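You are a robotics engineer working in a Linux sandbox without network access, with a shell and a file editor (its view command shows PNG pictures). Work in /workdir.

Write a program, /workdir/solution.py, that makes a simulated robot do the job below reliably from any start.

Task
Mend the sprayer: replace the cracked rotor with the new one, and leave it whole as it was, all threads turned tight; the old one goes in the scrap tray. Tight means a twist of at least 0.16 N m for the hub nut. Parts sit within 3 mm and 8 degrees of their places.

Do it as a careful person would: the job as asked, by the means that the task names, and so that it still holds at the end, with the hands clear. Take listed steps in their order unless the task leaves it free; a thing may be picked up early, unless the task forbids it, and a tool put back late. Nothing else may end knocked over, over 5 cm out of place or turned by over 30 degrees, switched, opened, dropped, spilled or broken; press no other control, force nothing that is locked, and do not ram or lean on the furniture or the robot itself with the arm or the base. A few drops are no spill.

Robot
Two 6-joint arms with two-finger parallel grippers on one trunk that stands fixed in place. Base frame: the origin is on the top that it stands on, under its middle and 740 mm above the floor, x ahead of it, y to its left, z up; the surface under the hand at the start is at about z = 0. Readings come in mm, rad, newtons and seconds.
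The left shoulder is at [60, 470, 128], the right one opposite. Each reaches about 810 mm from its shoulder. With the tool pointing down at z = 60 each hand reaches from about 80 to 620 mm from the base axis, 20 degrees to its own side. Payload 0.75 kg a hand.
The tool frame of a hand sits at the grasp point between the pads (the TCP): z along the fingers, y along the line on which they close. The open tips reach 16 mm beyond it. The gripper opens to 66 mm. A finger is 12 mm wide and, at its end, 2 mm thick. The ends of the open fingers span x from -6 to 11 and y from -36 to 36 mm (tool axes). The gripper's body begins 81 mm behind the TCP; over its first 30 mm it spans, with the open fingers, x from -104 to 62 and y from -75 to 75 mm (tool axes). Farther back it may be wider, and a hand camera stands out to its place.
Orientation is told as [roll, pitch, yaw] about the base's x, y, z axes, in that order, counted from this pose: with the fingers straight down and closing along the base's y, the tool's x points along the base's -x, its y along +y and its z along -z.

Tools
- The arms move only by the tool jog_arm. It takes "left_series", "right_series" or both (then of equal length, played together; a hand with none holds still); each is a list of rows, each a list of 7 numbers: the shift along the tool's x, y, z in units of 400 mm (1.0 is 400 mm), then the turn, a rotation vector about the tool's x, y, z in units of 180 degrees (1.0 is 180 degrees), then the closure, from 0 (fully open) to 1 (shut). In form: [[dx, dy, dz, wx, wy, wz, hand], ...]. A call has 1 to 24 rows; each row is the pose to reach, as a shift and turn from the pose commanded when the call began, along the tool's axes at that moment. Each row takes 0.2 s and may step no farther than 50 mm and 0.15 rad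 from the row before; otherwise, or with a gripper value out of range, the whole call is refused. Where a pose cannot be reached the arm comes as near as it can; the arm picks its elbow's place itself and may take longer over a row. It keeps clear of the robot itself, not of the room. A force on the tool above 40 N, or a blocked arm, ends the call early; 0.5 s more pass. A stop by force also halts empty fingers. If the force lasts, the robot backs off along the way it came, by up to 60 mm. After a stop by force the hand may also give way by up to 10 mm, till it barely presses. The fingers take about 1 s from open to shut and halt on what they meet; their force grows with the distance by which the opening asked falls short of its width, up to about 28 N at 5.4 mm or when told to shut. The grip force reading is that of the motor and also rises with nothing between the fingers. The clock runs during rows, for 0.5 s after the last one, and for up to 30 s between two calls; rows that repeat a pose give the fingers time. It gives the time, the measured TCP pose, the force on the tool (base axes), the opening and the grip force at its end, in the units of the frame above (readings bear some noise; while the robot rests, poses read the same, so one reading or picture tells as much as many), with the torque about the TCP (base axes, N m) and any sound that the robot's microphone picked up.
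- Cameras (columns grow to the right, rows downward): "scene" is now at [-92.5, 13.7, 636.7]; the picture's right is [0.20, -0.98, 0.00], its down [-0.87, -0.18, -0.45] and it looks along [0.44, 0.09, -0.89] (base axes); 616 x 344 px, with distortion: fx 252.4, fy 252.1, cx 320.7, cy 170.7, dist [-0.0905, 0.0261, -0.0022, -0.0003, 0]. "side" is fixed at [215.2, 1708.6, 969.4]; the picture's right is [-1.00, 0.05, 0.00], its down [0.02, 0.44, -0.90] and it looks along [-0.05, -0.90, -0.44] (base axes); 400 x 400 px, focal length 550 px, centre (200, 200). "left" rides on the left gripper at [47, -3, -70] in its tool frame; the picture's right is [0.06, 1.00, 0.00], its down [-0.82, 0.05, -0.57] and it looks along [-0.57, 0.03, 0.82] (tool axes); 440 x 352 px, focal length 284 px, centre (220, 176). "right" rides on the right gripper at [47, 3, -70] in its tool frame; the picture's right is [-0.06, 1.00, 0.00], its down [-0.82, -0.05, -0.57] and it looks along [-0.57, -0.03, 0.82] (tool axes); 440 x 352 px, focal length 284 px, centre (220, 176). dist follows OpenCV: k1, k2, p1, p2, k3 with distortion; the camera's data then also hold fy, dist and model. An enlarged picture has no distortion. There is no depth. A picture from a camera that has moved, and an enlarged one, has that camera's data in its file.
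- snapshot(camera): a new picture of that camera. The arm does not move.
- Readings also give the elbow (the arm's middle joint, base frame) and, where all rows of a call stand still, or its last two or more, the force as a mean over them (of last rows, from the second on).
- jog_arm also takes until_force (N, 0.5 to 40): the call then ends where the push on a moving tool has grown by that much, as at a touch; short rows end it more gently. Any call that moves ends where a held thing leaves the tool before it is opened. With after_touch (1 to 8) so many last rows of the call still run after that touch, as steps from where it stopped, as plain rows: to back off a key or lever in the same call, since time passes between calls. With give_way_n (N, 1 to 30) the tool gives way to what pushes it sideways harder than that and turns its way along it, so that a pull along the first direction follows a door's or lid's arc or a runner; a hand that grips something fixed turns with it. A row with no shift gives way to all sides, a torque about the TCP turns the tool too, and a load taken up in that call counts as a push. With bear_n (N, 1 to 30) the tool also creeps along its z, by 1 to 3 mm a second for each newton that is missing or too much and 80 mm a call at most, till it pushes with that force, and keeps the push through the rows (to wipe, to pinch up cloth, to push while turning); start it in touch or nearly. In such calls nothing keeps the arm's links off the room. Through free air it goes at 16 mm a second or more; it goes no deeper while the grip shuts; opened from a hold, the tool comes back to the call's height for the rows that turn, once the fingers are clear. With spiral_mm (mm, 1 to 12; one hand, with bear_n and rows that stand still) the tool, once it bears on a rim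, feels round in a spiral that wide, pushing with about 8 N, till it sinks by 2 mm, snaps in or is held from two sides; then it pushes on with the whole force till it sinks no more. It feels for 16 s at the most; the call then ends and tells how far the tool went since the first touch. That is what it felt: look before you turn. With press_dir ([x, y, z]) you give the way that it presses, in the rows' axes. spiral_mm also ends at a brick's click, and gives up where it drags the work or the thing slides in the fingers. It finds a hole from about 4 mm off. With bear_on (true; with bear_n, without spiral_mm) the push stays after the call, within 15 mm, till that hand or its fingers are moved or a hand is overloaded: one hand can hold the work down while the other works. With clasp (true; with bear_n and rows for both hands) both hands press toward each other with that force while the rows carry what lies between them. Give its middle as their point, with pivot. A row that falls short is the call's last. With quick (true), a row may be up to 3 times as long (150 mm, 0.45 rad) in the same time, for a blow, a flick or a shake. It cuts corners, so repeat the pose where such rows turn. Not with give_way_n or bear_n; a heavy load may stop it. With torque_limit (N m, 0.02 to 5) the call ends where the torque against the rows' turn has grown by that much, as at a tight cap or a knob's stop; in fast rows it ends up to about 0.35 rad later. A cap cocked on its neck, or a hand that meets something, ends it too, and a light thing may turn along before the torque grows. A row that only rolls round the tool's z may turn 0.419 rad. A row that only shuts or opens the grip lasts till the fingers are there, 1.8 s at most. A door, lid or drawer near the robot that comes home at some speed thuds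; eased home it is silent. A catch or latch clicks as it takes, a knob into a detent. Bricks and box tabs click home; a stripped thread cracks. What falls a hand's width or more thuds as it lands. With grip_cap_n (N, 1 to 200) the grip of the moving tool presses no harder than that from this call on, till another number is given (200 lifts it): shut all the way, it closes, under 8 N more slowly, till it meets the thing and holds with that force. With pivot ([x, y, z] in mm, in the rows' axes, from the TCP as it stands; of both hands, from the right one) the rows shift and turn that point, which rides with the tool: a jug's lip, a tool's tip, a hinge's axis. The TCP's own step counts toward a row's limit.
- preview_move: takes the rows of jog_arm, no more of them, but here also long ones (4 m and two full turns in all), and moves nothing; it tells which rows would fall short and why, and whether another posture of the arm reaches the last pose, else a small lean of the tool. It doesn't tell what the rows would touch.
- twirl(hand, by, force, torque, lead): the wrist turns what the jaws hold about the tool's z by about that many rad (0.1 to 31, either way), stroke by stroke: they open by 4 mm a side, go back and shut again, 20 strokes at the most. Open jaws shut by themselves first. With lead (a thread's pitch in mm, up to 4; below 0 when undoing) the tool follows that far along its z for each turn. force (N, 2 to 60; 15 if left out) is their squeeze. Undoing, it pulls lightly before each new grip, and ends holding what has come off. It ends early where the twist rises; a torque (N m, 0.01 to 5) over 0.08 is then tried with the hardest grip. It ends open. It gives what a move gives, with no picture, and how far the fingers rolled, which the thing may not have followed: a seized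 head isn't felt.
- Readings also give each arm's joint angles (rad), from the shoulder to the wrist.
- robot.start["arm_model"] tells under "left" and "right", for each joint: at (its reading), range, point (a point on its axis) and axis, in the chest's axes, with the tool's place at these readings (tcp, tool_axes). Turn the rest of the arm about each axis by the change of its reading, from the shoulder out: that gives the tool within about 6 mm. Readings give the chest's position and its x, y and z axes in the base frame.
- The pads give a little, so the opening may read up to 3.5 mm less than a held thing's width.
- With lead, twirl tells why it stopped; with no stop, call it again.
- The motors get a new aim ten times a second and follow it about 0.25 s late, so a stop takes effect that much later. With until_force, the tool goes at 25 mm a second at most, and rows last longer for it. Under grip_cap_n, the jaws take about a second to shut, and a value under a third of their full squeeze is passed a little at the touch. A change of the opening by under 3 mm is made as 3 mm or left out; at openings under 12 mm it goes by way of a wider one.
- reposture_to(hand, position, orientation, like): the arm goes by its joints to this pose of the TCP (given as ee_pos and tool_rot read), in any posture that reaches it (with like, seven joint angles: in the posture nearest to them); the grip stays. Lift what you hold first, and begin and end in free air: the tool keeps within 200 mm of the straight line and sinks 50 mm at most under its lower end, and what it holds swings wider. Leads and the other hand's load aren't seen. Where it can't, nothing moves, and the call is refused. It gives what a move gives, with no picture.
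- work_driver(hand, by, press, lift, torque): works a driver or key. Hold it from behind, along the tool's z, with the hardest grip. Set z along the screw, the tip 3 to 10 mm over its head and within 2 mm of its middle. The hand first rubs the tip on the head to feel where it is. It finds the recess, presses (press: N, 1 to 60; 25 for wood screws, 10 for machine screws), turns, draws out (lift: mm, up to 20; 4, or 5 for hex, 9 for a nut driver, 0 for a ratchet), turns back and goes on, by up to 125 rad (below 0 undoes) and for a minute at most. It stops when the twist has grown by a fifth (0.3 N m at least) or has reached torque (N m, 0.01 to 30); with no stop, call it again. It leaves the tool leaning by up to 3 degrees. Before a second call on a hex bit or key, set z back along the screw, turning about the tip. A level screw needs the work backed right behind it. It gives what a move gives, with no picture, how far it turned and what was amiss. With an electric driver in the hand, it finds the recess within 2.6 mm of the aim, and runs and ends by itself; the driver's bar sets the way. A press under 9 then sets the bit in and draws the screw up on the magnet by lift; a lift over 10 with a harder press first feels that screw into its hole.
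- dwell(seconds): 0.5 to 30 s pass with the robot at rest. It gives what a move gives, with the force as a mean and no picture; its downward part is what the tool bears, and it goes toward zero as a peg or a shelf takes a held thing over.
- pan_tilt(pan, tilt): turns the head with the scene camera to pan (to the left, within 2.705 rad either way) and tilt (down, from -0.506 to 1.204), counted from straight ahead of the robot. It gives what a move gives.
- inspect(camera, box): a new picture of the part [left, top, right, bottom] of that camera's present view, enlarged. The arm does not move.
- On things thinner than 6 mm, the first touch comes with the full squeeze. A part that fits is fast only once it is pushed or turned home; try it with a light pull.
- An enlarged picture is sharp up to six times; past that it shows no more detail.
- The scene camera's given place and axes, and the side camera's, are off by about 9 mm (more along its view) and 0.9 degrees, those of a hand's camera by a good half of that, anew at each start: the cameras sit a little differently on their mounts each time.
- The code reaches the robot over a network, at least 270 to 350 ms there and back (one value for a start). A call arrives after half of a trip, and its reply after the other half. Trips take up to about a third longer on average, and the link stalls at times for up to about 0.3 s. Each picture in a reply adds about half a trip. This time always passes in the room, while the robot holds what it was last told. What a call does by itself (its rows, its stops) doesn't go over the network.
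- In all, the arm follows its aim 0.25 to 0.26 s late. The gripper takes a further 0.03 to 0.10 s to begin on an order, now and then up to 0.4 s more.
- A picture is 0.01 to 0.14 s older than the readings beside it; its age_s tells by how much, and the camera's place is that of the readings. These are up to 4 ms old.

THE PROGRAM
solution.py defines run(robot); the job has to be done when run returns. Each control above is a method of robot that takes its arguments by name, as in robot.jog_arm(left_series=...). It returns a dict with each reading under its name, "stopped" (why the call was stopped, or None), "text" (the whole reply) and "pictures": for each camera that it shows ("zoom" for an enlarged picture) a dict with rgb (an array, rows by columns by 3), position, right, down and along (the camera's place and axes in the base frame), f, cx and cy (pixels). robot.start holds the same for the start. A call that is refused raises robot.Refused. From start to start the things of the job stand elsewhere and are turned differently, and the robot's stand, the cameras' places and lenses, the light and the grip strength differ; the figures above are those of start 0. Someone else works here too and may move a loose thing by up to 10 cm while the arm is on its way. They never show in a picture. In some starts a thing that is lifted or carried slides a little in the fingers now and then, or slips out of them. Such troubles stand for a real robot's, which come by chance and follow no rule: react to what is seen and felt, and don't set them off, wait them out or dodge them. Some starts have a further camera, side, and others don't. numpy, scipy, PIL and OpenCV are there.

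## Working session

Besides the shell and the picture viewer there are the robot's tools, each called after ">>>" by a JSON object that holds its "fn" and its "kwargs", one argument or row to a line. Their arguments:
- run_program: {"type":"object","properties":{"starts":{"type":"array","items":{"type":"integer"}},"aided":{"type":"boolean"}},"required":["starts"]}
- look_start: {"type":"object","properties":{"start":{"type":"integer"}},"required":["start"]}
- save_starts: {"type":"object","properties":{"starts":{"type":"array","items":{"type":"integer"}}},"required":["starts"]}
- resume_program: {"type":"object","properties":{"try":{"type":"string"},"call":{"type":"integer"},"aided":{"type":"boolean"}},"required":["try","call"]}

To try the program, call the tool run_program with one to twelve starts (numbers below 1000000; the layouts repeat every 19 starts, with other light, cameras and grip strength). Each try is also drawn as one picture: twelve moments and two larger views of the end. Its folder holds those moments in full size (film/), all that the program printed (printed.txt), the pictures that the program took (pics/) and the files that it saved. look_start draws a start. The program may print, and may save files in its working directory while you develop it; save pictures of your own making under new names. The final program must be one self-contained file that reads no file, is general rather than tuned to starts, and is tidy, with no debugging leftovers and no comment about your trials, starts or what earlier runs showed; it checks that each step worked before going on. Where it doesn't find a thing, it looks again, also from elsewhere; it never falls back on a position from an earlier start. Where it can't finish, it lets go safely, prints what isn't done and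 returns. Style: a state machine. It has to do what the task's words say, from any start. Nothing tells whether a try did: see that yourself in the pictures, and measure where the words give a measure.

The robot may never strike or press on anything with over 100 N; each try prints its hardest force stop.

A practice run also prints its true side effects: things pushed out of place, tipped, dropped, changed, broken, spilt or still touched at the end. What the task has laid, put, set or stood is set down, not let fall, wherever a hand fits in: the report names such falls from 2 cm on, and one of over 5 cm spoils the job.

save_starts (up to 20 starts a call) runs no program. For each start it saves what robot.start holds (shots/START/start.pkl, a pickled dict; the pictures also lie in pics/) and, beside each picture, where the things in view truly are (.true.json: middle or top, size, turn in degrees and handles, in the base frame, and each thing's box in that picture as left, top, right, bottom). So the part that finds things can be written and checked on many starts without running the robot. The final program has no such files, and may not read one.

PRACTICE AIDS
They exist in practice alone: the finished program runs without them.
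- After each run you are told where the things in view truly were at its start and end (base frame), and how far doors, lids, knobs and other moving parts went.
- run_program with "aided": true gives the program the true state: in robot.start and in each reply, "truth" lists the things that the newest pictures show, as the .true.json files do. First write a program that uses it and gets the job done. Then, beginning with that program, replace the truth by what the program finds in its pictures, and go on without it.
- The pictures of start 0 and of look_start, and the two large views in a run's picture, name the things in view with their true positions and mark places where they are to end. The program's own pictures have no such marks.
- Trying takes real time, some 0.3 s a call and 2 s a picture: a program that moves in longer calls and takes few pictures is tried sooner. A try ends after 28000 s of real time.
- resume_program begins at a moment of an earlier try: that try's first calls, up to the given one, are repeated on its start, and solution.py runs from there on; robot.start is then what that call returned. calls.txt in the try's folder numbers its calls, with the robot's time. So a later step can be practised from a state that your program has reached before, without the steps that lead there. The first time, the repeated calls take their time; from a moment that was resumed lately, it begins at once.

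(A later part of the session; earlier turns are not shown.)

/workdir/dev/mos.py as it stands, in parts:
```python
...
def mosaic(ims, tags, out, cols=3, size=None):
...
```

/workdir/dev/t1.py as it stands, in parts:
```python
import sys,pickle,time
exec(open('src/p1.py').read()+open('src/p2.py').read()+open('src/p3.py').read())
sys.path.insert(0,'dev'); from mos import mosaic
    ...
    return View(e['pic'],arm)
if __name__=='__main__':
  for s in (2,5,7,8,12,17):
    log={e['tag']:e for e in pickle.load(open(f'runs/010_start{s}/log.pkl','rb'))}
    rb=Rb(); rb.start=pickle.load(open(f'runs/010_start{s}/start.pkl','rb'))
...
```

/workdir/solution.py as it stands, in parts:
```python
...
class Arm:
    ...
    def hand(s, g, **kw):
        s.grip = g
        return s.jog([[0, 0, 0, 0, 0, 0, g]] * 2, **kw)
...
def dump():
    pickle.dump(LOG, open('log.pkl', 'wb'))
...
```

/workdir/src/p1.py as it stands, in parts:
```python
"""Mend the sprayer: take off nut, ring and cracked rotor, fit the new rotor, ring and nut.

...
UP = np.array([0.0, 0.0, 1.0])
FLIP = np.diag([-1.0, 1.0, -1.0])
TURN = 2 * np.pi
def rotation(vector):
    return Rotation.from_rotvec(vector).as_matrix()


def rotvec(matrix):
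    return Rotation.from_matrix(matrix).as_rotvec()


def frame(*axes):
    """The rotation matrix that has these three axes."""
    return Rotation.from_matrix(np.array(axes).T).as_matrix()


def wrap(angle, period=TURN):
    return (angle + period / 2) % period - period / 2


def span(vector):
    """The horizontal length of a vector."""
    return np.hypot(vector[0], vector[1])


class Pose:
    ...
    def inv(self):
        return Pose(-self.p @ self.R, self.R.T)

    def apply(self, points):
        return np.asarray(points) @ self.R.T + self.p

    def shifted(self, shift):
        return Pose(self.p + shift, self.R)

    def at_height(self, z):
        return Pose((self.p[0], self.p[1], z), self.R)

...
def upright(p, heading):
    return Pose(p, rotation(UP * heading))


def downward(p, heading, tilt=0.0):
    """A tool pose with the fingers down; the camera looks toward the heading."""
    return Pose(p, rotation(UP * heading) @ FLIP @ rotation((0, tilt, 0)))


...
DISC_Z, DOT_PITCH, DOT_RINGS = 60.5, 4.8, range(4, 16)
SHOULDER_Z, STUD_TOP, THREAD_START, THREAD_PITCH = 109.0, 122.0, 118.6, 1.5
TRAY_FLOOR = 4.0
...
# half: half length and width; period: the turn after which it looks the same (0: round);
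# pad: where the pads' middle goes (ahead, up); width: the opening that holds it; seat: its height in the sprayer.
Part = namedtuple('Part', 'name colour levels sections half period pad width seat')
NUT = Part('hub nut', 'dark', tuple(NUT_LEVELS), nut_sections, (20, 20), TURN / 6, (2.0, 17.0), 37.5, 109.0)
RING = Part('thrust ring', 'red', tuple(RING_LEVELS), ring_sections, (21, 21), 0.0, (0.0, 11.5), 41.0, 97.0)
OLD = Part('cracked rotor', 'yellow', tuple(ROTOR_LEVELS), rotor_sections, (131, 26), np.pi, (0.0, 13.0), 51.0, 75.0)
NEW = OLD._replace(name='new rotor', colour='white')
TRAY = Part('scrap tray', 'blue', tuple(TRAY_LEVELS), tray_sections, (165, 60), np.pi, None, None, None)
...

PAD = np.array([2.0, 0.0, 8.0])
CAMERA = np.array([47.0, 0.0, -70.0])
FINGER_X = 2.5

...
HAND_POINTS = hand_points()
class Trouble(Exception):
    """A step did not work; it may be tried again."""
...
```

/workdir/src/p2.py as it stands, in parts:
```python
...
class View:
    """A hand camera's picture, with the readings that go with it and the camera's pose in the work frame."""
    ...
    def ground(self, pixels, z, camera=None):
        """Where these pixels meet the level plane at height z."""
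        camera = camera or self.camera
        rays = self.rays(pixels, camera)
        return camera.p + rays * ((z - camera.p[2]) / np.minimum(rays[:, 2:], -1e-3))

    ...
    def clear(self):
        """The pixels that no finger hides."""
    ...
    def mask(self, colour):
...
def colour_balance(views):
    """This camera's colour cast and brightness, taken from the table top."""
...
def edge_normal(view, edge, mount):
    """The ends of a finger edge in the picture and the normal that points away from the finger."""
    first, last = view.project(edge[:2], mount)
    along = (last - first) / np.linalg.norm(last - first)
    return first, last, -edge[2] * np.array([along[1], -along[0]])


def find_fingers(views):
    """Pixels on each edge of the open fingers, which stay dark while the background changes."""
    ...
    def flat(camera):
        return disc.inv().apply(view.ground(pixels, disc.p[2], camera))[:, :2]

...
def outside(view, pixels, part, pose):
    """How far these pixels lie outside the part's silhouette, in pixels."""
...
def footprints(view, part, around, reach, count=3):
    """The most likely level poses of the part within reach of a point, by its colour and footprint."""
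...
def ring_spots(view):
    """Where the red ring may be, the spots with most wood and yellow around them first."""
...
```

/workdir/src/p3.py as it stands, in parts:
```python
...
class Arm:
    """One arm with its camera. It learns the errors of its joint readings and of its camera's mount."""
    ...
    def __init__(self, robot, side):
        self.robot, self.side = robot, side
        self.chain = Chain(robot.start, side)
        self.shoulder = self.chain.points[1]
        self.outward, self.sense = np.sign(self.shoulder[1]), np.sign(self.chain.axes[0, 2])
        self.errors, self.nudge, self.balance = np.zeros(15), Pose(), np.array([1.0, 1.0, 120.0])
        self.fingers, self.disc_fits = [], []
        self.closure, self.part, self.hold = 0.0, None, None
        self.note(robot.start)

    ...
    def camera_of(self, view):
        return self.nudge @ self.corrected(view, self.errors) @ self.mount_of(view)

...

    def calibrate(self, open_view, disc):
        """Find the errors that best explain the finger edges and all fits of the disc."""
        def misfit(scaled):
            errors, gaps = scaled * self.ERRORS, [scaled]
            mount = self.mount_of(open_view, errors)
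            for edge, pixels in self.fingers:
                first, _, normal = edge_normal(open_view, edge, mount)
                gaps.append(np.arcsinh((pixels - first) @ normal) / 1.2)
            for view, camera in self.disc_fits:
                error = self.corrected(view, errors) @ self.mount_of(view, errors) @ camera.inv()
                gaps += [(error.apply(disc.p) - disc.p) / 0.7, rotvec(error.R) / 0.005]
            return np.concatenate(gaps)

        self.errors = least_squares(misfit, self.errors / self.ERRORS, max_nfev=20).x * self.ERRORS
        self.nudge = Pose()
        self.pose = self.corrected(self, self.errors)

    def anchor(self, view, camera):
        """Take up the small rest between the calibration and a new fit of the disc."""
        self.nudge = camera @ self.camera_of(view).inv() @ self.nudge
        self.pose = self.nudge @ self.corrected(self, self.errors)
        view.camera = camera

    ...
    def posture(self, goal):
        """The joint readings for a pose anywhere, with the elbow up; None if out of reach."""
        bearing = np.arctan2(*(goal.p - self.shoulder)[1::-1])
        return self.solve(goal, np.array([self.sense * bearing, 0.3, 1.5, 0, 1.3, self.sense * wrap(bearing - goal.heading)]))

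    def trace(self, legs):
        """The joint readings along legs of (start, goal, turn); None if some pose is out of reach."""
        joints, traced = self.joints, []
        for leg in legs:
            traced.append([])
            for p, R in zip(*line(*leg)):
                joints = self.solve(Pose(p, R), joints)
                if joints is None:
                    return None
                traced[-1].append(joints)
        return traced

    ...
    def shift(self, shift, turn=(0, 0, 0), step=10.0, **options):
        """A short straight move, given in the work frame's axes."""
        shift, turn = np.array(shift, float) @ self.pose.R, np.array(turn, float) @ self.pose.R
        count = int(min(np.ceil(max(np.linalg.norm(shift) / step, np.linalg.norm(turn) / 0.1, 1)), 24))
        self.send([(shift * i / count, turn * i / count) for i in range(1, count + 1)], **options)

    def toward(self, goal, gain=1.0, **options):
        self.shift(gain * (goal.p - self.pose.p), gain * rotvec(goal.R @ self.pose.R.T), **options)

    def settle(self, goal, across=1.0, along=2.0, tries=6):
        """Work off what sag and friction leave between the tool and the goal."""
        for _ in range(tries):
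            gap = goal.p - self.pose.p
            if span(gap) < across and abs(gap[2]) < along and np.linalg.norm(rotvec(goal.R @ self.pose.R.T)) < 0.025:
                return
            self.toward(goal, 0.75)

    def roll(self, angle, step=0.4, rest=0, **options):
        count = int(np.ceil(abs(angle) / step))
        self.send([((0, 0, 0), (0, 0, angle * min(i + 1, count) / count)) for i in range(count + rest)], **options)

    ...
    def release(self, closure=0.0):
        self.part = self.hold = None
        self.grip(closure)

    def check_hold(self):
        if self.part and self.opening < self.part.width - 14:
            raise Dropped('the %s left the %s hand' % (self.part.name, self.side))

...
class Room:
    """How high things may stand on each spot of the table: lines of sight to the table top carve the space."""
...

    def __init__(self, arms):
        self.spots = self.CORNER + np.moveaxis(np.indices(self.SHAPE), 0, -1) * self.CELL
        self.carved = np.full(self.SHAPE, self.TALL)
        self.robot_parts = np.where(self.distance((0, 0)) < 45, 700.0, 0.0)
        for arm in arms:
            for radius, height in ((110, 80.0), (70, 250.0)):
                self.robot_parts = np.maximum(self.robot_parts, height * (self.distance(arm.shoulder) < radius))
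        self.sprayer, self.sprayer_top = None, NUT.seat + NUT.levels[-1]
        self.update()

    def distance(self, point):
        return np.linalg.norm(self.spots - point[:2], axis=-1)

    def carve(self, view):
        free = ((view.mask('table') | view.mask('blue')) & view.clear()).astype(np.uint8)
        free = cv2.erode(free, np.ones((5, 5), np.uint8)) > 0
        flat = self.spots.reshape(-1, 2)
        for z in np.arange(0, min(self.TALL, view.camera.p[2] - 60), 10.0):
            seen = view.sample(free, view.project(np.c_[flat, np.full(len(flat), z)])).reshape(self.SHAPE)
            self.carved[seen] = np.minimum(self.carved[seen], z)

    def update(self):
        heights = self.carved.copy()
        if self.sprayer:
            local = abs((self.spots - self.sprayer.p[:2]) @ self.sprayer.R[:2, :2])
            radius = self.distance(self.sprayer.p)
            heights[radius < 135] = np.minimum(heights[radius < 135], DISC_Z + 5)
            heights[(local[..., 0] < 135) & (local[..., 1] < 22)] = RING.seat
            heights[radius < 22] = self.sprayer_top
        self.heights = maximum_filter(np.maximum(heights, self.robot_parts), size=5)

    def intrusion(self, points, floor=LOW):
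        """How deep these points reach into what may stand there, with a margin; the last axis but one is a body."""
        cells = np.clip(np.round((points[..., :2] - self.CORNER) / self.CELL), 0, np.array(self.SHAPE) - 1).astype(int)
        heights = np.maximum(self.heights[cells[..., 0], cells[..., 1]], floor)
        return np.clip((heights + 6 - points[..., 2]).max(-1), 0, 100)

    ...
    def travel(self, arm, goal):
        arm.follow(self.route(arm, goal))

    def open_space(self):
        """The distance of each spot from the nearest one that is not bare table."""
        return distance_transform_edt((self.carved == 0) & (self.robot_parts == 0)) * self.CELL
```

```bash
cd /workdir; python3 - <<'EOF'
s=open('src/p1.py').read()
s=s.replace("""# pad: where the pads' middle goes (ahead, up); width: the opening that holds it; seat: its height in the sprayer.""",
"""# pad: its axis along the tool's x and the height of the pads on it; width: the opening that holds it;
# seat: the height of its underside in the sprayer.""")
s=s.replace("TURN / 6, (2.0, 17.0)","TURN / 6, (0.0, 16.0)").replace("0.0, (0.0, 11.5)","0.0, (3.0, 11.5)").replace("np.pi, (0.0, 13.0)","np.pi, (3.0, 13.0)")
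s=s.replace("PAD = np.array([2.0, 0.0, 8.0])\n","").replace("FINGER_X = 2.5","FINGER_X, PAD_Z = 3.7, 8.0")
open('src/p1.py','w').write(s)
s=open('src/p3.py').read()
s=s.replace("""    def __init__(self, arms):
        self.spots""","""    def __init__(self):
        self.spots""")
s=s.replace("""        self.robot_parts = np.where(self.distance((0, 0)) < 45, 700.0, 0.0)
        for arm in arms:
            for radius, height in ((110, 80.0), (70, 250.0)):
                self.robot_parts = np.maximum(self.robot_parts, height * (self.distance(arm.shoulder) < radius))
        self.sprayer, self.sprayer_top = None, NUT.seat + NUT.levels[-1]
        self.update()
""","""        self.mast = np.where(self.distance((0, 0)) < 40, 700.0, 0.0)
        self.views, self.sprayer, self.sprayer_top = [], None, NUT.seat + NUT.levels[-1]
        self.update()
""")
s=s.replace("""    def carve(self, view):
        free""","""    def rebuild(self):
        self.carved[:] = self.TALL
        for view in self.views:
            if view.arm.disc_fits:
                view.camera = view.arm.camera_of(view)
                self.carve(view)
        self.update()

    def carve(self, view):
        free""")
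s=s.replace("np.maximum(heights, self.robot_parts)","np.maximum(heights, self.mast)").replace("(self.carved == 0) & (self.robot_parts == 0)","self.carved == 0")
open('src/p3.py','w').write(s)
EOF
cat > src/p4.py <<'EOF'
# ---------------------------------------------------------------- the job

ON_TABLE = (12, 12, 4, 0.01, 0.01, 0.4)
ON_SPINDLE = (2, 2, 4, 0.01, 0.01, 0.4)
IN_HAND = (3, 1.5, 4, 0.015, 0.06, 0.3)
HIGH, STROKE, ROLL_END = 325.0, 5.2, 2.6
TIGHT, SEATED = 0.27, 0.42


def convincing(sighting, seen=0.4):
    return sighting.fill > 0.8 and sighting.spill < 0.3 and sighting.seen > seen


class Job:
    """The state machine: each state does one step, checks it and returns the next state."""

    def __init__(self, robot):
        self.left, self.right = Arm(robot, 'left'), Arm(robot, 'right')
        self.room, self.disc, self.rotor_heading = Room(), None, None
        self.places, self.still_to_do = {}, {
            'take the sprayer apart', 'put the cracked rotor in the tray', 'fit the new rotor',
            'fit the thrust ring', 'tighten the hub nut'}

    def run(self):
        state, troubles = self.survey, Counter()
        while state:
            try:
                state = state()
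            except Trouble as trouble:
                print('%s: %s' % (state.__name__, trouble))
                troubles[state] += 1
                if troubles[state] > 5:
                    raise
                self.recover()

    # ---- states

    def survey(self):
        for arm in (self.right, self.left):
            self.learn_camera(arm)
        for arm in (self.right, self.left):
            self.learn_arm(arm)
            if arm is self.right:
                self.withdraw(arm)
        for view in self.room.views:
            part = NEW if view.arm is self.left else TRAY
            if part not in self.places:
                self.spot(view, part, view.ground([view.size / 2], 0)[0], 400)
        view = self.look(self.left)
        for part in (OLD, RING, NUT):
            self.places[part] = self.disc.at_height(part.seat)
        if not self.spot(view, OLD, self.places[OLD].p, 6, 0.3):
            raise Trouble('the cracked rotor is not seen on the sprayer')
        self.rotor_heading = self.places[OLD].heading
        self.room.sprayer = upright(self.disc.p, self.rotor_heading)
        self.room.update()
        return self.unscrew_nut

    def unscrew_nut(self):
        arm = self.left
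        for _ in range(14):
            self.grip_nut(arm, -ROLL_END)
            low = arm.pose.p[2]
            arm.roll(-STROKE, rest=4, bear_n=3, press_dir=[0, 0, -1])
            if self.places[NUT].p[2] > THREAD_START - 3 and arm.pose.p[2] < low + 10:
                self.pull(arm)
            if arm.pose.p[2] > low + 5:
                self.room.sprayer_top = STUD_TOP
                self.room.update()
                self.lift(arm)
                return self.park_nut
            arm.release(0.15)
        raise Trouble('the nut does not come off')

    def park_nut(self):
        self.park(self.left, NUT)
        return self.park_ring

    def park_ring(self):
        self.park(self.left, RING)
        return self.scrap_old_rotor

    def scrap_old_rotor(self):
        arm = self.right
        self.withdraw(self.left)
        if not arm.part:
            self.find(arm, TRAY)
        self.take(arm, OLD)
        self.still_to_do.discard('take the sprayer apart')
        for _ in range(4):
            tray = self.places[TRAY]
            goal = self.best_goal(arm, tray.at_height(tray.p[2] + TRAY_FLOOR))
            self.room.travel(arm, goal.shifted(UP * 75))
            view = self.look_at_load(arm)
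            if not self.spot(view, TRAY, tray.p, 130, 0.15):
                self.find(arm, TRAY)
            elif span(self.places[TRAY].p - tray.p) < 12:
                break
        else:
            raise Trouble('the tray is not seen twice in the same place')
        tray = self.places[TRAY]
        self.set_down(arm, tray.at_height(tray.p[2] + TRAY_FLOOR))
        if not self.in_tray(self.places[OLD]):
            raise Trouble('the cracked rotor does not lie in the tray')
        self.still_to_do.discard('put the cracked rotor in the tray')
        self.withdraw(arm)
        return self.fit_new_rotor

    def fit_new_rotor(self):
        self.fit_on_spindle(self.left, NEW)
        self.still_to_do.discard('fit the new rotor')
        return self.fit_ring

    def fit_ring(self):
        self.fit_on_spindle(self.left, RING)
        self.still_to_do.discard('fit the thrust ring')
        return self.start_nut

    def start_nut(self):
        arm = self.left
        self.take(arm, NUT)
        heading = self.heading_for_roll(arm, ROLL_END)
        self.insert(arm, self.disc.at_height(THREAD_START), STUD_TOP, heading)
        arm.roll(STROKE, step=0.25, rest=2, bear_n=4)
        low = arm.pose.p[2]
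        self.pull(arm)
        if arm.pose.p[2] > low + 5:
            raise Trouble('the thread did not catch')
        self.places[NUT] = arm.pose @ arm.hold
        arm.release(0.15)
        return self.tighten_nut

    def tighten_nut(self):
        arm = self.left
        for _ in range(14):
            self.grip_nut(arm, ROLL_END)
            near_seat = self.places[NUT].p[2] < NUT.seat + 2.5
            arm.roll(STROKE, step=0.22 if near_seat else 0.4, bear_n=2, torque_limit=0.15)
            twist = self.snug(arm) if arm.stopped else 0.0
            arm.release(0.15)
            if twist > TIGHT:
                print('hub nut tightened to a reading of %.2f N m' % twist)
                return self.check
        raise Trouble('the nut does not get tight')

    def check(self):
        arm = self.left
        arm.grip(0.0)
        arm.shift(UP * 40)
        self.room.travel(arm, self.lookout_over(arm, self.disc.at_height(175), self.rotor_heading))
        view = self.look(arm)
        for part in (NUT, NEW):
            if not self.spot(view, part, self.disc.at_height(part.seat).p, 6, 0.3) or not self.seated(part):
                raise Trouble('the %s is not seen in its place' % part.name)
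        self.still_to_do.discard('tighten the hub nut')
        self.withdraw(arm)
        return None

    # ---- getting to know the cameras, the arms and the room

    def lookouts(self, arm):
        """High poses from which a hand sees its side of the table."""
        heading = -arm.outward * np.pi / 2
        return [downward((x, arm.outward * y, HIGH), heading, tilt)
                for x, y, tilt in ((330, 370, 0.3), (220, 340, 0.3), (260, 230, 0.25), (260, 130, -0.1),
                                   (360, 180, -0.15), (170, 170, -0.1))]

    def withdraw(self, arm):
        self.room.travel(arm, self.lookouts(arm)[1])

    def learn_camera(self, arm):
        """Colour balance and mount of a hand camera, from pictures of the table."""
        views = []
        arm.grip(0.0)
        for pose in self.lookouts(arm)[2::-1]:
            self.room.travel(arm, pose)
            views.append(arm.look())
        arm.balance, arm.fingers, arm.open_view = colour_balance(views), find_fingers(views), views[0]
        arm.calibrate(self.disc)
        self.room.views += views

    def learn_arm(self, arm):
        """Find the sprayer and calibrate the arm on its disc from several sides."""
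        for pose in self.lookouts(arm)[3:]:
            self.room.travel(arm, pose)
            view = arm.look()
            self.room.views.append(view)
            if any(self.meet_disc(arm, spot) for spot in ring_spots(view)):
                break
        else:
            raise Trouble('the sprayer is not found')
        heading = -arm.outward * np.pi / 2
        stands = [(arm.outward * 90, 215, heading), (0, 180, heading + arm.outward), (0, 180, heading)]
        for aside, z, turned in stands[::1 if arm is self.left else 2]:
            self.room.rebuild()
            self.room.travel(arm, self.lookout_over(arm, self.disc.shifted((0, aside, z - DISC_Z)), turned))
            view = arm.look()
            self.room.views.append(view)
            camera = fit_disc(view, self.disc, 1)
            if camera:
                arm.disc_fits.append((view, camera))
                arm.calibrate(self.disc)
        self.room.rebuild()
        if len(arm.disc_fits) < 2:
            raise Trouble('the filter disc is not seen well enough')

    def meet_disc(self, arm, spot):
        """Fit the disc in an enlarged picture of this spot; the first fit fixes the work frame."""
        view, guess = arm.look(spot, 100), Pose(spot)
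        camera = fit_disc(view, guess, 3)
        if camera is None:
            return False
        if self.disc is None:
            seen = view.camera @ camera.inv() @ guess
            self.disc = self.room.sprayer = upright(seen.at_height(DISC_Z).p, seen.heading)
        arm.disc_fits.append((view, self.disc @ guess.inv() @ camera))
        arm.calibrate(self.disc)
        return True

    # ---- looking

    def look(self, arm):
        """A new picture; near the sprayer its disc corrects the hand's pose."""
        view = arm.look()
        if span(arm.pose.p - self.disc.p) < 100 and arm.pose.p[2] < 230:
            camera = fit_disc(view, self.disc, 0)
            if camera and np.linalg.norm(camera.p - view.camera.p) < 15:
                arm.anchor(view, camera)
        return view

    def lookout_over(self, arm, place, heading):
        """The most upright reachable tool pose at a place, with this heading or the opposite one."""
        for tilt, turn in itertools.product(np.arange(0, -0.7, -0.1), (0, np.pi)):
            pose = downward(place.p, heading + turn, tilt)
            if arm.at_ease(pose):
                return pose
        raise Trouble('the %s arm cannot get over there' % arm.side)

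    def on_spindle(self, point):
        return span(point - self.disc.p) < 8 and point[2] > DISC_Z

    def seated(self, part):
        pose = self.places[part]
        return span(pose.p - self.disc.p) < 2.5 and abs(pose.p[2] - part.seat) < 2 and pose.lean < 0.1

    def in_tray(self, pose):
        ends = (self.places[TRAY].inv() @ pose).apply([(-125, 0, 0), (125, 0, 0)])
        return (abs(ends) < (165, 52, 14)).all()

    def spot(self, view, part, around, reach, seen=0.4):
        """Look for a part near a point in this picture and note its place."""
        known, guesses = self.places.get(part), []
        if known and np.linalg.norm(known.p - around) < reach:
            guesses.append(known)
        for guess in itertools.chain(guesses, footprints(view, part, around, reach)):
            sighting = fit_part(view, part, guess, ON_SPINDLE if self.on_spindle(around) else ON_TABLE)
            if convincing(sighting, seen):
                self.places[part] = upright(sighting.pose.p, sighting.pose.heading)
                return True
        return False

    def find(self, arm, part):
        """Look for a part on the table: over its last place, and then from elsewhere."""
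        known, stands = self.places.get(part), self.lookouts(arm)
        if known:
            heading = -arm.outward * np.pi / 2
            stands = [downward(known.at_height(z).p, heading + turn, tilt)
                      for z, turn, tilt in ((240, 0, 0.4), (240, 1.2, 0.4), (200, 0, 0), (200, -1.2, 0))] + stands
        for stand in filter(arm.at_ease, stands):
            self.room.travel(arm, stand)
            view = self.look(arm)
            if self.spot(view, part, view.ground([view.size / 2], 0)[0], 350):
                return
        raise Trouble('the %s is not found' % part.name)

    def look_at_load(self, arm):
        """See how the part sits in the fingers now."""
        view, part = self.look(arm), arm.part
        for slide in (0, 5, 10):
            sighting = fit_part(view, part, (arm.pose @ arm.hold).shifted(-UP * slide), IN_HAND)
            if convincing(sighting, 0.15):
                arm.hold = arm.pose.inv() @ sighting.pose
                break
        return view

    # ---- handling

    def grip_pose(self, part, pose, heading, tilt=0.0):
        ahead, height = part.pad
        return downward(pose.p + UP * height, heading, tilt) @ Pose((-ahead, 0, -PAD_Z))

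    def crowding(self, arm, goal):
        """How far hand and camera would reach into what stands around this pose."""
        return self.room.intrusion(goal.apply(HAND_POINTS[HAND_POINTS[:, 2] < -30]), 0)

    def choose_grip(self, arm, part):
        """The heading and tilt with which the part is best taken."""
        pose, usual, choices = self.places[part], -arm.outward * np.pi / 2, []
        rise = STUD_TOP + 15 - pose.p[2] if self.on_spindle(pose.p) else 70
        headings = pose.heading + np.array([0, np.pi]) if part.period == np.pi else usual + np.arange(8) * TURN / 8
        for heading, tilt in itertools.product(headings, np.arange(-0.6, 0.61, 0.1)):
            grip = self.grip_pose(part, pose, heading, tilt)
            if arm.at_ease(grip) and arm.at_ease(grip.shifted(UP * rise)):
                choices.append((self.crowding(arm, grip) + 100 * abs(tilt) + 2 * abs(wrap(heading - usual)), heading, tilt))
        if not choices:
            raise Trouble('the %s is out of reach' % part.name)
        return min(choices)[1:]

    def take(self, arm, part):
        """Pick a part up, looking again on the way down, unless the hand holds it already."""
        if arm.part is part:
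            return
        arm.release()
        if part not in self.places:
            self.find(arm, part)
        for _ in range(5):
            if self.approach(arm, part):
                break
        else:
            raise Trouble('the %s does not stay in view' % part.name)
        self.close_on(arm, part)
        self.lift(arm)

    def approach(self, arm, part):
        """Bring the open fingers around a part; false if it is not where it was."""
        heading, tilt = self.choose_grip(arm, part)
        mounted = self.on_spindle(self.places[part].p)
        hover = self.room.sprayer_top + 10 - self.places[part].p[2] if mounted else 65
        for rise in (hover, 25, 0):
            before = self.places[part]
            if part.period == np.pi:
                heading += wrap(before.heading - heading, np.pi)
            goal = self.grip_pose(part, before, heading, tilt).shifted(UP * rise)
            if rise == hover:
                self.room.travel(arm, goal)
            else:
                arm.toward(goal.shifted(UP * 2), step=6, until_force=12)
                arm.settle(goal, *((2, 4) if rise else (1, 1.5)))
            view = self.look(arm)
            found = self.spot(view, part, before.p, 6 if mounted else 130, 0.2)
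            turned = abs(wrap(self.places[part].heading - before.heading, np.pi)) if part.period == np.pi else 0
            if not found or turned > 0.15 or span(self.places[part].p - before.p) > (25 if rise == hover else 6):
                arm.shift(UP * (hover - rise))
                if not found and not mounted:
                    self.find(arm, part)
                return False
        arm.settle(self.grip_pose(part, self.places[part], heading, tilt), 1.5, 1.5)
        return True

    def close_on(self, arm, part):
        hold = arm.pose.inv() @ self.places[part]
        if part.period != np.pi:
            spare = self.places[part].heading - arm.pose.heading
            hold = hold @ upright((0, 0, 0), (wrap(spare, part.period) if part.period else 0) - spare)
        arm.grip(1.0)
        if abs(arm.opening - part.width) > 2.8:
            width = arm.opening
            arm.release()
            raise Trouble('the fingers shut to %.0f mm, which is not the %s' % (width, part.name))
        arm.part, arm.hold = part, Pose(hold.p * (1, 0, 1), hold.R)

    def lift(self, arm):
        """Raise the held part straight up till it is clear."""
        start = arm.pose
        pose = start @ arm.hold
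        rise = STUD_TOP + 12 - pose.p[2] if self.on_spindle(pose.p) else 50
        for _ in range(10):
            left = start.p[2] + rise - arm.pose.p[2]
            if left < 3:
                self.look_at_load(arm)
                return
            arm.toward(start.at_height(arm.pose.p[2] + min(left + 2, 20)), step=5)
            arm.check_hold()
        raise Trouble('the %s is stuck' % arm.part.name)

    def best_goal(self, arm, place, heading=None):
        """The tool pose that puts the held part at this place, turned as suits the arm."""
        if arm.part.period == np.pi:
            turns = place.heading + np.array([0, np.pi])
        else:
            usual = -arm.outward * np.pi / 2 if heading is None else heading
            turns = usual - (upright((0, 0, 0), 0) @ arm.hold.inv()).heading + (np.arange(8) * TURN / 8 if heading is None else np.zeros(1))
        goals = [upright(place.p, turn) @ arm.hold.inv() for turn in turns]
        goals = [goal for goal in goals if arm.posture(goal) is not None and arm.posture(goal.shifted(UP * 55)) is not None]
        if not goals:
            raise Trouble('the place for the %s is out of reach' % arm.part.name)
        return min(goals, key=lambda goal: self.crowding(arm, goal) + 3 * abs(wrap(goal.heading - arm.pose.heading)))

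    def touch_down(self, arm, goal):
        """Lower the tool in short steps till the held part rests on something."""
        for _ in range(14):
            before = arm.pose.p[2]
            drop = np.clip(before - goal.p[2] + 1, 3, 7)
            arm.toward(goal.at_height(before - drop), step=2, until_force=9)
            arm.check_hold()
            if arm.pose.p[2] < goal.p[2] - 6 or (before - arm.pose.p[2] < 1.0 and arm.force[2] > 4):
                return

    def set_down(self, arm, place):
        """Stand the held part on a level place below the hand, let go and see where it is."""
        part, goal = arm.part, self.best_goal(arm, place)
        arm.toward(goal.shifted(UP * 30), until_force=15)
        self.look_at_load(arm)
        goal = self.best_goal(arm, place)
        arm.toward(goal.shifted(UP * 10), step=5, until_force=12)
        self.touch_down(arm, goal)
        pose = arm.pose @ arm.hold
        if pose.p[2] > place.p[2] + 8:
            self.lift(arm)
            raise Trouble('something is in the way under the %s' % part.name)
        self.places[part] = upright(pose.at_height(place.p[2]).p, pose.heading)
        arm.release()
        arm.shift(UP * 65)
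        if not self.spot(self.look(arm), part, self.places[part].p, 40, 0.3):
            self.find(arm, part)

    def parking_place(self, arm):
        """A bare spot of table near the sprayer with room for the hand."""
        room = self.room
        space = room.open_space()
        for part in {NUT, RING, NEW} & self.places.keys():
            pose = self.places[part]
            if pose.p[2] < 20:
                for point in pose.apply([(x, 0, 0) for x in np.linspace(-1, 1, 9) * (part.half[0] - 20)]):
                    space = np.minimum(space, room.distance(point) - 35)
        reach = room.distance(arm.shoulder)
        cost = room.distance(self.disc.p) + 8 * np.maximum(60 - space, 0) + 5 * np.maximum(abs(reach - 340) - 120, 0)
        choices = []
        for index in np.argsort(cost, axis=None)[:400:4]:
            place = Pose((*room.spots.reshape(-1, 2)[index], 0))
            grip = self.grip_pose(arm.part, place, -arm.outward * np.pi / 2)
            if space.flat[index] > 25 and arm.at_ease(grip):
                choices.append((cost.flat[index] + 10 * self.crowding(arm, grip), index, place))
        if not choices:
            raise Trouble('there is no free spot on the table')
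        return min(choices)[2]

    def park(self, arm, part):
        self.take(arm, part)
        place = self.parking_place(arm)
        self.room.travel(arm, self.best_goal(arm, place).shifted(UP * 70))
        self.set_down(arm, place)

    def insert(self, arm, seat, gate, heading=None):
        """Lower the held part over the spindle or the stud, whose top is at gate, down to its seat."""
        def goal_at(z):
            return self.best_goal(arm, seat, heading).shifted(UP * (z - seat.p[2]))

        self.room.travel(arm, goal_at(STUD_TOP + 14))
        for _ in range(3):
            for z, across in ((STUD_TOP + 8, 1.5), (gate + 4, 0.7), (gate + 3, 0.7)):
                self.look_at_load(arm)
                arm.settle(goal_at(z), across, 2.5)
                arm.check_hold()
            self.touch_down(arm, goal_at(seat.p[2]))
            self.look_at_load(arm)
            if (arm.pose @ arm.hold).p[2] < seat.p[2] + 1.8:
                return
            arm.toward(goal_at(STUD_TOP + 14), step=5)
        raise Trouble('the %s does not go on' % arm.part.name)

    def fit_on_spindle(self, arm, part):
        self.take(arm, part)
        seat = upright(self.disc.at_height(part.seat).p, self.rotor_heading)
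        self.insert(arm, seat, SHOULDER_Z)
        self.places[part] = seat
        arm.release()
        arm.shift(UP * (STUD_TOP + 30 - arm.pose.p[2]))
        if not self.spot(self.look(arm), part, seat.p, 6, 0.2) or not self.seated(part):
            raise Trouble('the %s is not seen on its seat' % part.name)

    # ---- turning the nut

    def heading_for_roll(self, arm, roll):
        """The heading over the sprayer at which the last joint reads roll."""
        return np.arctan2(*(self.disc.p - arm.shoulder)[1::-1]) - arm.sense * (roll + arm.errors[5] - 0)

    def grip_nut(self, arm, roll):
        """See how high the nut stands and grip it, with the wrist wound to roll."""
        if span(arm.pose.p - self.disc.p) > 8:
            self.room.travel(arm, downward(self.disc.at_height(175).p, -arm.outward * np.pi / 2))
        if not self.spot(self.look(arm), NUT, self.places[NUT].p, 6):
            raise Trouble('the nut is not seen on the stud')
        arm.roll(arm.joints[-1] - roll)
        place = self.disc.at_height(self.places[NUT].p[2])
        goal = self.grip_pose(NUT, place, arm.pose.heading)
        if arm.pose.p[2] > goal.p[2] + 12:
            arm.toward(goal.shifted(UP * 6), step=6, until_force=12)
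        arm.settle(goal, 1.2, 2.0)
        self.close_on(arm, NUT)

    def pull(self, arm):
        """Pull lightly at what the hand holds."""
        arm.send([((0, 0, 0), (0, 0, 0))] * 10, bear_n=3, press_dir=[0, 0, -1])

    def snug(self, arm):
        """Turn on in small steps till the nut is at its stop; gives the twist read."""
        twist = 0.0
        for step in range(14):
            if arm.joints[-1] < arm.chain.low[-1] + 0.15:
                return 0.0
            arm.roll(0.05, rest=3)
            twist = max(twist, arm.moment[2])
            if twist > SEATED or (step == 4 and twist < 0.13):
                break
        return twist

    # ---- when things go wrong

    def recover(self):
        for arm in (self.left, self.right):
            if arm.part and arm.opening < arm.part.width - 14:
                self.places[arm.part] = upright((arm.pose @ arm.hold).at_height(0).p, 0)
                arm.release()

    def let_go(self):
        for arm in (self.left, self.right):
            arm.release()


def run(robot):
    job = Job(robot)
    try:
        job.run()
    except (Trouble, robot.Refused) as trouble:
        print('Giving up: %s. Not done: %s.' % (trouble, ', '.join(sorted(job.still_to_do))))
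        job.let_go()
EOF
python3 - <<'EOF'
s=open('/workdir/src/p3.py').read()
s=s.replace("def calibrate(self, open_view, disc):","def calibrate(self, disc):").replace("mount_of(open_view, errors)","mount_of(self.open_view, errors)").replace("edge_normal(open_view, edge","edge_normal(self.open_view, edge")
s=s.replace("self.fingers, self.disc_fits = [], []","self.open_view, self.fingers, self.disc_fits = None, [], []")
s=s.replace("""    def trace(self, legs):""","""    def at_ease(self, goal):
        \"\"\"Whether the arm reaches this pose with some bend left in the elbow and some roll in the wrist.\"\"\"
        joints = self.posture(goal)
        return joints is not None and joints[2] > 0.38 and abs(joints[-1]) < 2.85

    def trace(self, legs):""")
open('/workdir/src/p3.py','w').write(s)
EOF
cat > src/dbg.py <<'EOF'


# ================= debug wrapper (practice only)
import pickle, time, traceback, sys
np.set_printoptions(suppress=True, precision=1, linewidth=220)
DBG = dict(views=[], trace=open('trace.txt', 'w'), n=0, truth=None, t=0)
def note(*a):
    print(*a, file=DBG['trace']); DBG['trace'].flush()
def caller():
    return '>'.join(f.name for f in traceback.extract_stack()[:-2] if f.name not in ('<module>', 'run', '_run', 'wrapped', '_run_code', '_run_module_as_main', 'run_path', '_run_module_code', '<genexpr>', 'send', 'shift', 'look'))
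def fmt(pose):
    e = np.degrees(rotvec(rotation(-UP * pose.heading) @ pose.R @ (FLIP if pose.R[2, 2] < 0 else np.eye(3))))
    return '%s h%.0f t(%.1f %.1f)' % (pose.p, np.degrees(pose.heading), e[0], e[1])
class Spy:
    def __init__(s, r): s.r, s.start, s.Refused = r, r.start, r.Refused
    def __getattr__(s, k):
        def f(**kw):
            out = getattr(s.r, k)(**kw); DBG['n'] += 1; DBG['last'] = out; DBG['t'] = out.get('time_s', DBG['t'])
            if out.get('truth'): DBG['truth'] = out['truth']
            return out
        return f
_send = Arm.send
def send(self, steps, **o):
    _send(self, steps, **o)
    extra = [l for l in DBG['last']['text'].split('\n') if l and not l.startswith(('left_', 'right_', 'chest', 'head', 'time_s', 'left joints', 'right joints', 'stopped'))]
    note('#%d %.0fs %s %s n%d %s | %s f%s mz%.2f o%.1f q7 %.2f %s %s' % (DBG['n'], DBG['t'], self.side[0], caller(), len(steps), ','.join(k[:5] for k in o), fmt(self.pose), self.force, self.moment[2], self.opening, self.joints[-1], (self.stopped or '')[:70], extra or ''))
Arm.send = send
_vinit = View.__init__
def vinit(self, picture, arm):
    _vinit(self, picture, arm)
    self.id = len(DBG['views']); self.fits = []; self.truth = DBG['truth']; self.call = DBG['n']; self.where = caller(); self.tool = arm.pose
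    DBG['views'].append(self); note('#%d   view %d' % (DBG['n'], self.id))
View.__init__ = vinit
_fit_part = fit_part
def fit_part(view, part, guess, doubt):
    s = _fit_part(view, part, guess, doubt); view.fits.append((part.name, guess.p, guess.R, s.pose.p, s.pose.R, doubt))
    t = [x for x in (view.truth or []) if x['name'] == part.name]
    note('      fit v%d %s %s fill %.2f spill %.2f seen %.2f' % (view.id, part.name, fmt(s.pose), s.fill, s.spill, s.seen), ('hold %s' % (view.arm.pose.inv() @ s.pose).p) if doubt is IN_HAND else '', ('TRUE %s y%s t%s' % (t[0]['centre'], t[0]['yaw'], t[0].get('tilt'))) if t else '')
    return s
_fit_disc = fit_disc
def fit_disc(view, disc, doubt):
    c = _fit_disc(view, disc, doubt)
    note('      disc v%d' % view.id, c and ((c @ view.camera.inv()).apply(view.tool.p) - view.tool.p, np.degrees(rotvec(c.R @ view.camera.R.T))))
    return c
_run = run
def run(robot):
    t0 = time.time()
    jobs = []
    _init = Job.__init__
    def init(self, r): _init(self, r); jobs.append(self)
    Job.__init__ = init
    try: _run(Spy(robot))
    finally:
        j = jobs[0]
        note('disc', j.disc and fmt(j.disc), 'cpu', time.process_time())
        for a in (j.left, j.right): note(a.side, np.degrees(a.errors[:6]), a.errors[6:9], np.degrees(a.errors[9:12]), a.errors[12:], a.balance.round(2).tolist())
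        pickle.dump(dict(views=[dict(id=v.id, call=v.call, side=v.arm.side, where=v.where, rgb=v.rgb, K=v.K, cam=(v.camera.p, v.camera.R), tool=(v.tool.p, v.tool.R), mount=(v.arm.mount_of(v).p, v.arm.mount_of(v).R), opening=v.opening, balance=v.arm.balance, fits=v.fits, truth=v.truth) for v in DBG['views']],
                         carved=j.room.carved, heights=j.room.heights, disc=j.disc and (j.disc.p, j.disc.R)), open('log.pkl', 'wb'))
EOF
cat > build.sh <<'EOF'
#!/bin/bash
cd /workdir; cat src/p1.py src/p2.py src/p3.py src/p4.py > solution.py
[ "$1" = final ] || cat src/dbg.py >> solution.py
python3 -m py_compile solution.py
EOF
chmod +x build.sh; ./build.sh
cat > dev/show.py <<'EOF'
"""show.py RUN ids... [-m colour] : views with fitted silhouettes"""
import sys,pickle,glob
exec(''.join(open('/workdir/src/p%d.py'%i).read() for i in (1,2,3,4)))
sys.path.insert(0,'/workdir/dev'); from mos import mosaic
np.set_printoptions(suppress=True,linewidth=200,precision=2)
PARTS={p.name:p for p in (NUT,RING,OLD,NEW,TRAY)}
class FakeArm:
    def mount_of(s,v): return v.mount
def load(run):
    d=glob.glob('/workdir/runs/%s*'%run)[0]
    L=pickle.load(open(d+'/log.pkl','rb')); V=[]
    for e in L['views']:
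        v=View.__new__(View); v.__dict__.update(e); v.camera=Pose(*e['cam']); v.mount=Pose(*e['mount']); v.tool=Pose(*e['tool']); v.size=np.array(v.rgb.shape[1::-1])
        v.arm=FakeArm(); v.arm.balance=e['balance']; v.arm.pose=v.tool; V.append(v)
    return L,V
def draw(v,fits,colour=None):
    im=v.rgb[:,:,::-1].copy(); yy,xx=np.mgrid[:352,:440]; px=np.c_[xx.ravel(),yy.ravel()]
    if colour: m=v.mask(colour); im[m]=im[m]//2+np.array([127,0,127],np.uint8)
    cont=lambda m,c: cv2.drawContours(im,cv2.findContours(m.astype(np.uint8),cv2.RETR_LIST,cv2.CHAIN_APPROX_NONE)[0],-1,c,1)
    cont(~v.clear(),(255,128,0))
    for part,pose in fits: cont((outside(v,px,part,pose)<0).reshape(352,440),(0,255,0))
    return im
if __name__=='__main__':
    a=sys.argv[2:]; colour=None
    if '-m' in a: i=a.index('-m'); colour=a[i+1]; del a[i:i+2]
    L,V=load(sys.argv[1]); ids=[]
    for t in a: ids+= list(range(int(t.split('-')[0]),int(t.split('-')[1])+1)) if '-' in t else [int(t)]
    ids=[i for i in ids if i<len(V)]
    ims=[draw(V[i],[(PARTS[f[0]],Pose(f[3],f[4])) for f in {f[0]:f for f in V[i].fits}.values()],colour) for i in ids]
    n=len(ids); mosaic(ims,ids,'/workdir/v/a.png',cols=min(n,3) if n<=9 else 4,size=None if n<=6 else (330,264))
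EOF
```

```text
(no output)
```

>>> {"fn": "run_program", "kwargs": {
  "starts": [0],
  "aided": true
}}

```text
start 0: the program ran to its end; ended at 418 s after 231 calls; force stops 0; side effects: none; picture: runs/013_start0/film.png
truly, at the start (base frame, mm): new rotor middle [204.0, 319.0, 11.0], turned 64.0 degrees; thrust ring middle [198.0, 50.0, 103.0], turned -90.0 degrees; hub nut middle [198.0, 50.0, 123.0], turned -90.0 degrees; cracked rotor middle [198.0, 50.0, 86.0], turned -90.0 degrees; wash scrap tray top [185.0, -268.0, 4.0], turned -11.0 degrees; leaflet middle [430.0, 59.0, 133.0], turned -90.0 degrees; scrap tray middle [185.0, -268.0, 18.0], turned -11.0 degrees
truly, at the end (base frame, mm): new rotor middle [204.0, 319.0, 11.0], turned 64.0 degrees; thrust ring middle [198.0, 50.0, 103.0], turned -90.0 degrees; hub nut middle [198.0, 50.0, 123.0], turned -90.0 degrees; cracked rotor middle [198.0, 50.0, 86.0], turned -90.0 degrees; wash scrap tray top [185.0, -268.0, 4.0], turned -11.0 degrees; leaflet middle [430.0, 59.0, 133.0], turned -90.0 degrees; scrap tray middle [185.0, -268.0, 18.0], turned -11.0 degrees; long chime bar middle [-92.0, -90.0, 3.0], turned -95.0 degrees; short chime bar middle [-152.0, 130.0, 3.0], turned -79.0 degrees
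survey: the cracked rotor is not seen on the sprayer
survey: the cracked rotor is not seen on the sprayer
survey: the cracked rotor is not seen on the sprayer
survey: the cracked rotor is not seen on the sprayer
survey: the cracked rotor is not seen on the sprayer
survey: the cracked rotor is not seen on the sprayer
Giving up: the cracked rotor is not seen on the sprayer. Not done: fit the new rotor, fit the thrust ring, put the cracked rotor in the tray, take the sprayer apart, tighten the hub nut.
```

```bash
cd /workdir; head -75 runs/013_start0/trace.txt | cut -c1-190; tail -3 runs/013_start0/trace.txt; python3 dev/show.py 013 0-15 -m yellow
```

```text
#1 1s r survey>learn_camera>grip n2  | [277.8 -80.3 284.9] h0 t(-0.7 0.4) f[2.3 4.  1.9] mz0.01 o66.1 q7 1.06  
#2 6s r survey>learn_camera>travel>follow n16  | [ 262.1 -227.8  324.1] h90 t(0.2 14.3) f[2.6 3.2 2.7] mz0.04 o66.1 q7 -0.67  
#3   view 0
#4 8s r survey>learn_camera>travel>follow n5  | [ 219.9 -339.8  327.1] h90 t(-0.4 16.6) f[1.9 2.1 2.1] mz0.03 o66.1 q7 -0.79  
#5   view 1
#6 10s r survey>learn_camera>travel>follow n5  | [ 325.1 -377.   324.8] h90 t(0.4 17.2) f[-3.  -1.3 -2. ] mz-0.01 o66.1 q7 -1.15  
#7   view 2
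#8 12s l survey>learn_camera>grip n2  | [324.6 263.9 286.8] h-0 t(0.6 0.6) f[-0.8 -0.1 -0.3] mz-0.03 o66.1 q7 0.66  
#9 13s l survey>learn_camera>travel>follow n2  | [322.9 265.  323.9] h-0 t(0.7 0.7) f[-2.8  2.1 -3.4] mz0.01 o66.1 q7 0.66  
#10 17s l survey>learn_camera>travel>follow n16  | [258.3 230.1 325.8] h-90 t(-0.0 14.2) f[-3.1  3.2 -3.1] mz0.00 o66.1 q7 -0.66  
#11   view 3
#12 20s l survey>learn_camera>travel>follow n5  | [222.7 335.7 325.9] h-90 t(0.3 16.8) f[ 1.1 -2.6  2.8] mz-0.05 o66.1 q7 -0.79  
#13   view 4
#14 22s l survey>learn_camera>travel>follow n5  | [327.1 375.8 321.1] h-90 t(-0.5 17.3) f[-2.7  2.5 -2.5] mz0.03 o66.1 q7 -1.15  
#15   view 5
#16 26s r survey>learn_arm>travel>follow n11  | [ 263.7 -131.9  324.4] h90 t(-0.3 -4.7) f[-2.2 -3.1 -2.8] mz-0.03 o66.1 q7 -0.56  
#17   view 6
#18   view 7
#19   view 8
      disc v8 (array([ 99.1, 227. ,   0.3]), array([ 1.3, -1.4, 86.7]))
#20 30s r survey>learn_arm>travel>follow n7  | [180.9 -44.9 215.6] h90 t(-0.3 -0.4) f[ 0.1 -0.7  0.1] mz-0.01 o66.1 q7 -0.29  
#21   view 9
      disc v9 (array([-5.7, -4.4, -1.1]), array([-0.1, -0.3, -0. ]))
#22 33s r survey>learn_arm>travel>follow n4  | [184.3  42.5 178.4] h90 t(-0.0 0.1) f[-2.  -6.6 -2.6] mz0.05 o66.1 q7 -0.27  
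#23   view 10
      disc v10 (array([-2. ,  0.8,  0.4]), array([-0.2, -0.1,  0. ]))
#24 38s r survey>withdraw>travel>follow n17  | [ 217.7 -335.2  322.4] h90 t(0.4 16.5) f[1.8 2.1 2.1] mz0.01 o66.1 q7 -0.77  
#25 41s l survey>learn_arm>travel>follow n11  | [261.  133.7 326.4] h-90 t(0.4 -4.7) f[-2.5  3.1 -3.5] mz0.00 o66.1 q7 -0.55  
#26   view 11
#27   view 12
#28   view 13
      disc v13 (array([-136.8,   -5.1,    2.6]), array([ 0.4, -0.9, 87.7]))
#29 46s l survey>learn_arm>travel>follow n6  | [182.1 121.4 212.5] h-90 t(-0.3 -0.1) f[ 2.  -4.1  0.8] mz0.00 o66.1 q7 -0.42  
#30   view 14
      disc v14 (array([-1. , -3.6, -0.8]), array([-0.1,  0.3,  0.1]))
#31 49s l survey>learn_arm>travel>follow n2  | [179.5 120.8 244.2] h-90 t(-0.6 0.4) f[ 0.5  0.  -1.7] mz-0.02 o66.1 q7 -0.42  
#32 51s l survey>learn_arm>travel>follow n9  | [182.2  47.7 250.7] h-33 t(0.3 -0.4) f[-2.6  5.9 -3.4] mz0.00 o66.1 q7 0.65  
#33 53s l survey>learn_arm>travel>follow n3  | [183.1  46.2 178.5] h-33 t(0.7 0.1) f[ 1.8 -5.   0.4] mz-0.03 o66.1 q7 0.65  
#34   view 15
      disc v15 (array([ 2.5, -0.7, -0.3]), array([-0. ,  0.3,  0.1]))
#35 55s l survey>learn_arm>travel>follow n3  | [183.7  49.  246.3] h-33 t(0.6 0.2) f[-1.2  2.1 -2.9] mz-0.01 o66.1 q7 0.65  
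#36 58s l survey>learn_arm>travel>follow n9  | [180.5  45.3 251.5] h-89 t(0.2 -0.4) f[-1.   2.3 -1.4] mz0.01 o66.1 q7 -0.33  
#37 59s l survey>learn_arm>travel>follow n3  | [181.9  42.  178.8] h-89 t(0.2 -0.2) f[ 1.3 -4.7  1.5] mz0.02 o66.1 q7 -0.33  
#38   view 16
      disc v16 (array([ 0. , -0.7, -0.1]), array([0., 0., 0.]))
      fit v0 scrap tray [ 183.6 -279.5   -1.5] h172 t(0.1 0.0) fill 0.98 spill 0.00 seen 0.88  TRUE [185.0, -268.0, 18.0] y-11.0 t0
      fit v3 new rotor [330.  139.7  -0.2] h94 t(-0.0 -0.0) fill 0.89 spill 0.38 seen 1.00  TRUE [204.0, 319.0, 11.0] y64.0 t0
      fit v3 new rotor [333.   95.1   0.2] h95 t(-0.0 0.1) fill 0.85 spill 0.43 seen 1.00  TRUE [204.0, 319.0, 11.0] y64.0 t0
      fit v3 new rotor [427.1 264.4   0.2] h5 t(-0.0 -0.0) fill 0.90 spill 0.45 seen 0.89  TRUE [204.0, 319.0, 11.0] y64.0 t0
      fit v4 new rotor [175.9 311.4  -0.8] h68 t(0.0 -0.1) fill 0.97 spill 0.00 seen 1.00  TRUE [204.0, 319.0, 11.0] y64.0 t0
#39   view 17
      disc v17 (array([ 0. , -0.5, -0.1]), array([ 0., -0.,  0.]))
      fit v17 cracked rotor [181.2  42.4  75.5] h-87 t(-0.0 0.2) fill 0.54 spill 0.00 seen 0.55  TRUE [198.0, 50.0, 86.0] y-90.0 t0
      fit v17 cracked rotor [181.2  42.4  75.5] h93 t(0.0 -0.2) fill 0.54 spill 0.00 seen 0.55  TRUE [198.0, 50.0, 86.0] y-90.0 t0
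#40 65s r survey>learn_camera>grip n2  | [ 216.9 -337.6  322.2] h90 t(0.5 16.8) f[0.  0.9 1.3] mz-0.02 o66.1 q7 -0.77  
#41 66s r survey>learn_camera>travel>follow n5  | [ 258.6 -233.   326.7] h90 t(-0.3 14.5) f[-1.5 -3.1 -2.6] mz0.02 o66.1 q7 -0.69  
#42   view 18
#43 69s r survey>learn_camera>travel>follow n5  | [ 224.2 -336.1  326.1] h90 t(0.2 16.4) f[1.7 1.2 1. ] mz0.03 o66.1 q7 -0.79  
#44   view 19
#45 71s r survey>learn_camera>travel>follow n5  | [ 324.4 -373.7  325. ] h90 t(0.4 17.6) f[-3.  -1.2 -1.9] mz-0.04 o66.1 q7 -1.14  
#46   view 20
#47 73s l survey>learn_camera>grip n2  | [180.8  42.  178.4] h-89 t(0.1 -0.3) f[ 1.9 -2.3 -0.2] mz-0.01 o66.1 q7 -0.33  
#48 76s l survey>learn_camera>travel>follow n11  | [261.3 226.8 321.5] h-91 t(-1.0 14.2) f[ 0.8 -0.3 -2. ] mz0.01 o66.1 q7 -0.78  
#49   view 21
#50 78s l survey>learn_camera>travel>follow n5  | [220.7 338.9 330.4] h-90 t(0.7 16.1) f[ 2.3 -2.3  2.2] mz0.01 o66.1 q7 -0.92  
#51   view 22
#52 81s l survey>learn_camera>travel>follow n5  | [324.7 374.7 325.5] h-90 t(-0.2 17.5) f[-3.3  1.9 -2.7] mz0.07 o66.1 q7 -1.21  
#53   view 23
#54 84s r survey>learn_arm>travel>follow n11  | [ 260.4 -129.2  321.7] h90 t(-0.5 -4.8) f[-2.4 -3.4 -2.1] mz0.00 o66.1 q7 -0.56  
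#55   view 24
#56   view 25
#57   view 26
      disc v26 (array([ 99.1, 228.2,   0.5]), array([ 0. ,  0. , 86.8]))
#58 90s r survey>learn_arm>travel>follow n7  | [182.1 -45.4 220.9] h90 t(-0.2 -0.9) f[-0.6 -0.6  1.3] mz0.00 o66.1 q7 -0.31  
#59   view 27
disc [181.2  42.2  60.5] h-87 t(0.0 0.0) cpu 114.806733475
left [-3.3  0.6 -0.8 -0.3 -0.7 -2.5] [ 0.1 -0.5  6.8] [0.  0.2 0. ] [-45.4 -16.1   2. ] [1.0, 0.98, 114.46]
right [ 3.3  0.6 -0.1 -1.6 -1.5  2.7] [ 2.   2.8 -1.9] [0.  0.1 0.2] [  4.6 -14.1   4.4] [0.97, 0.97, 105.01]
```

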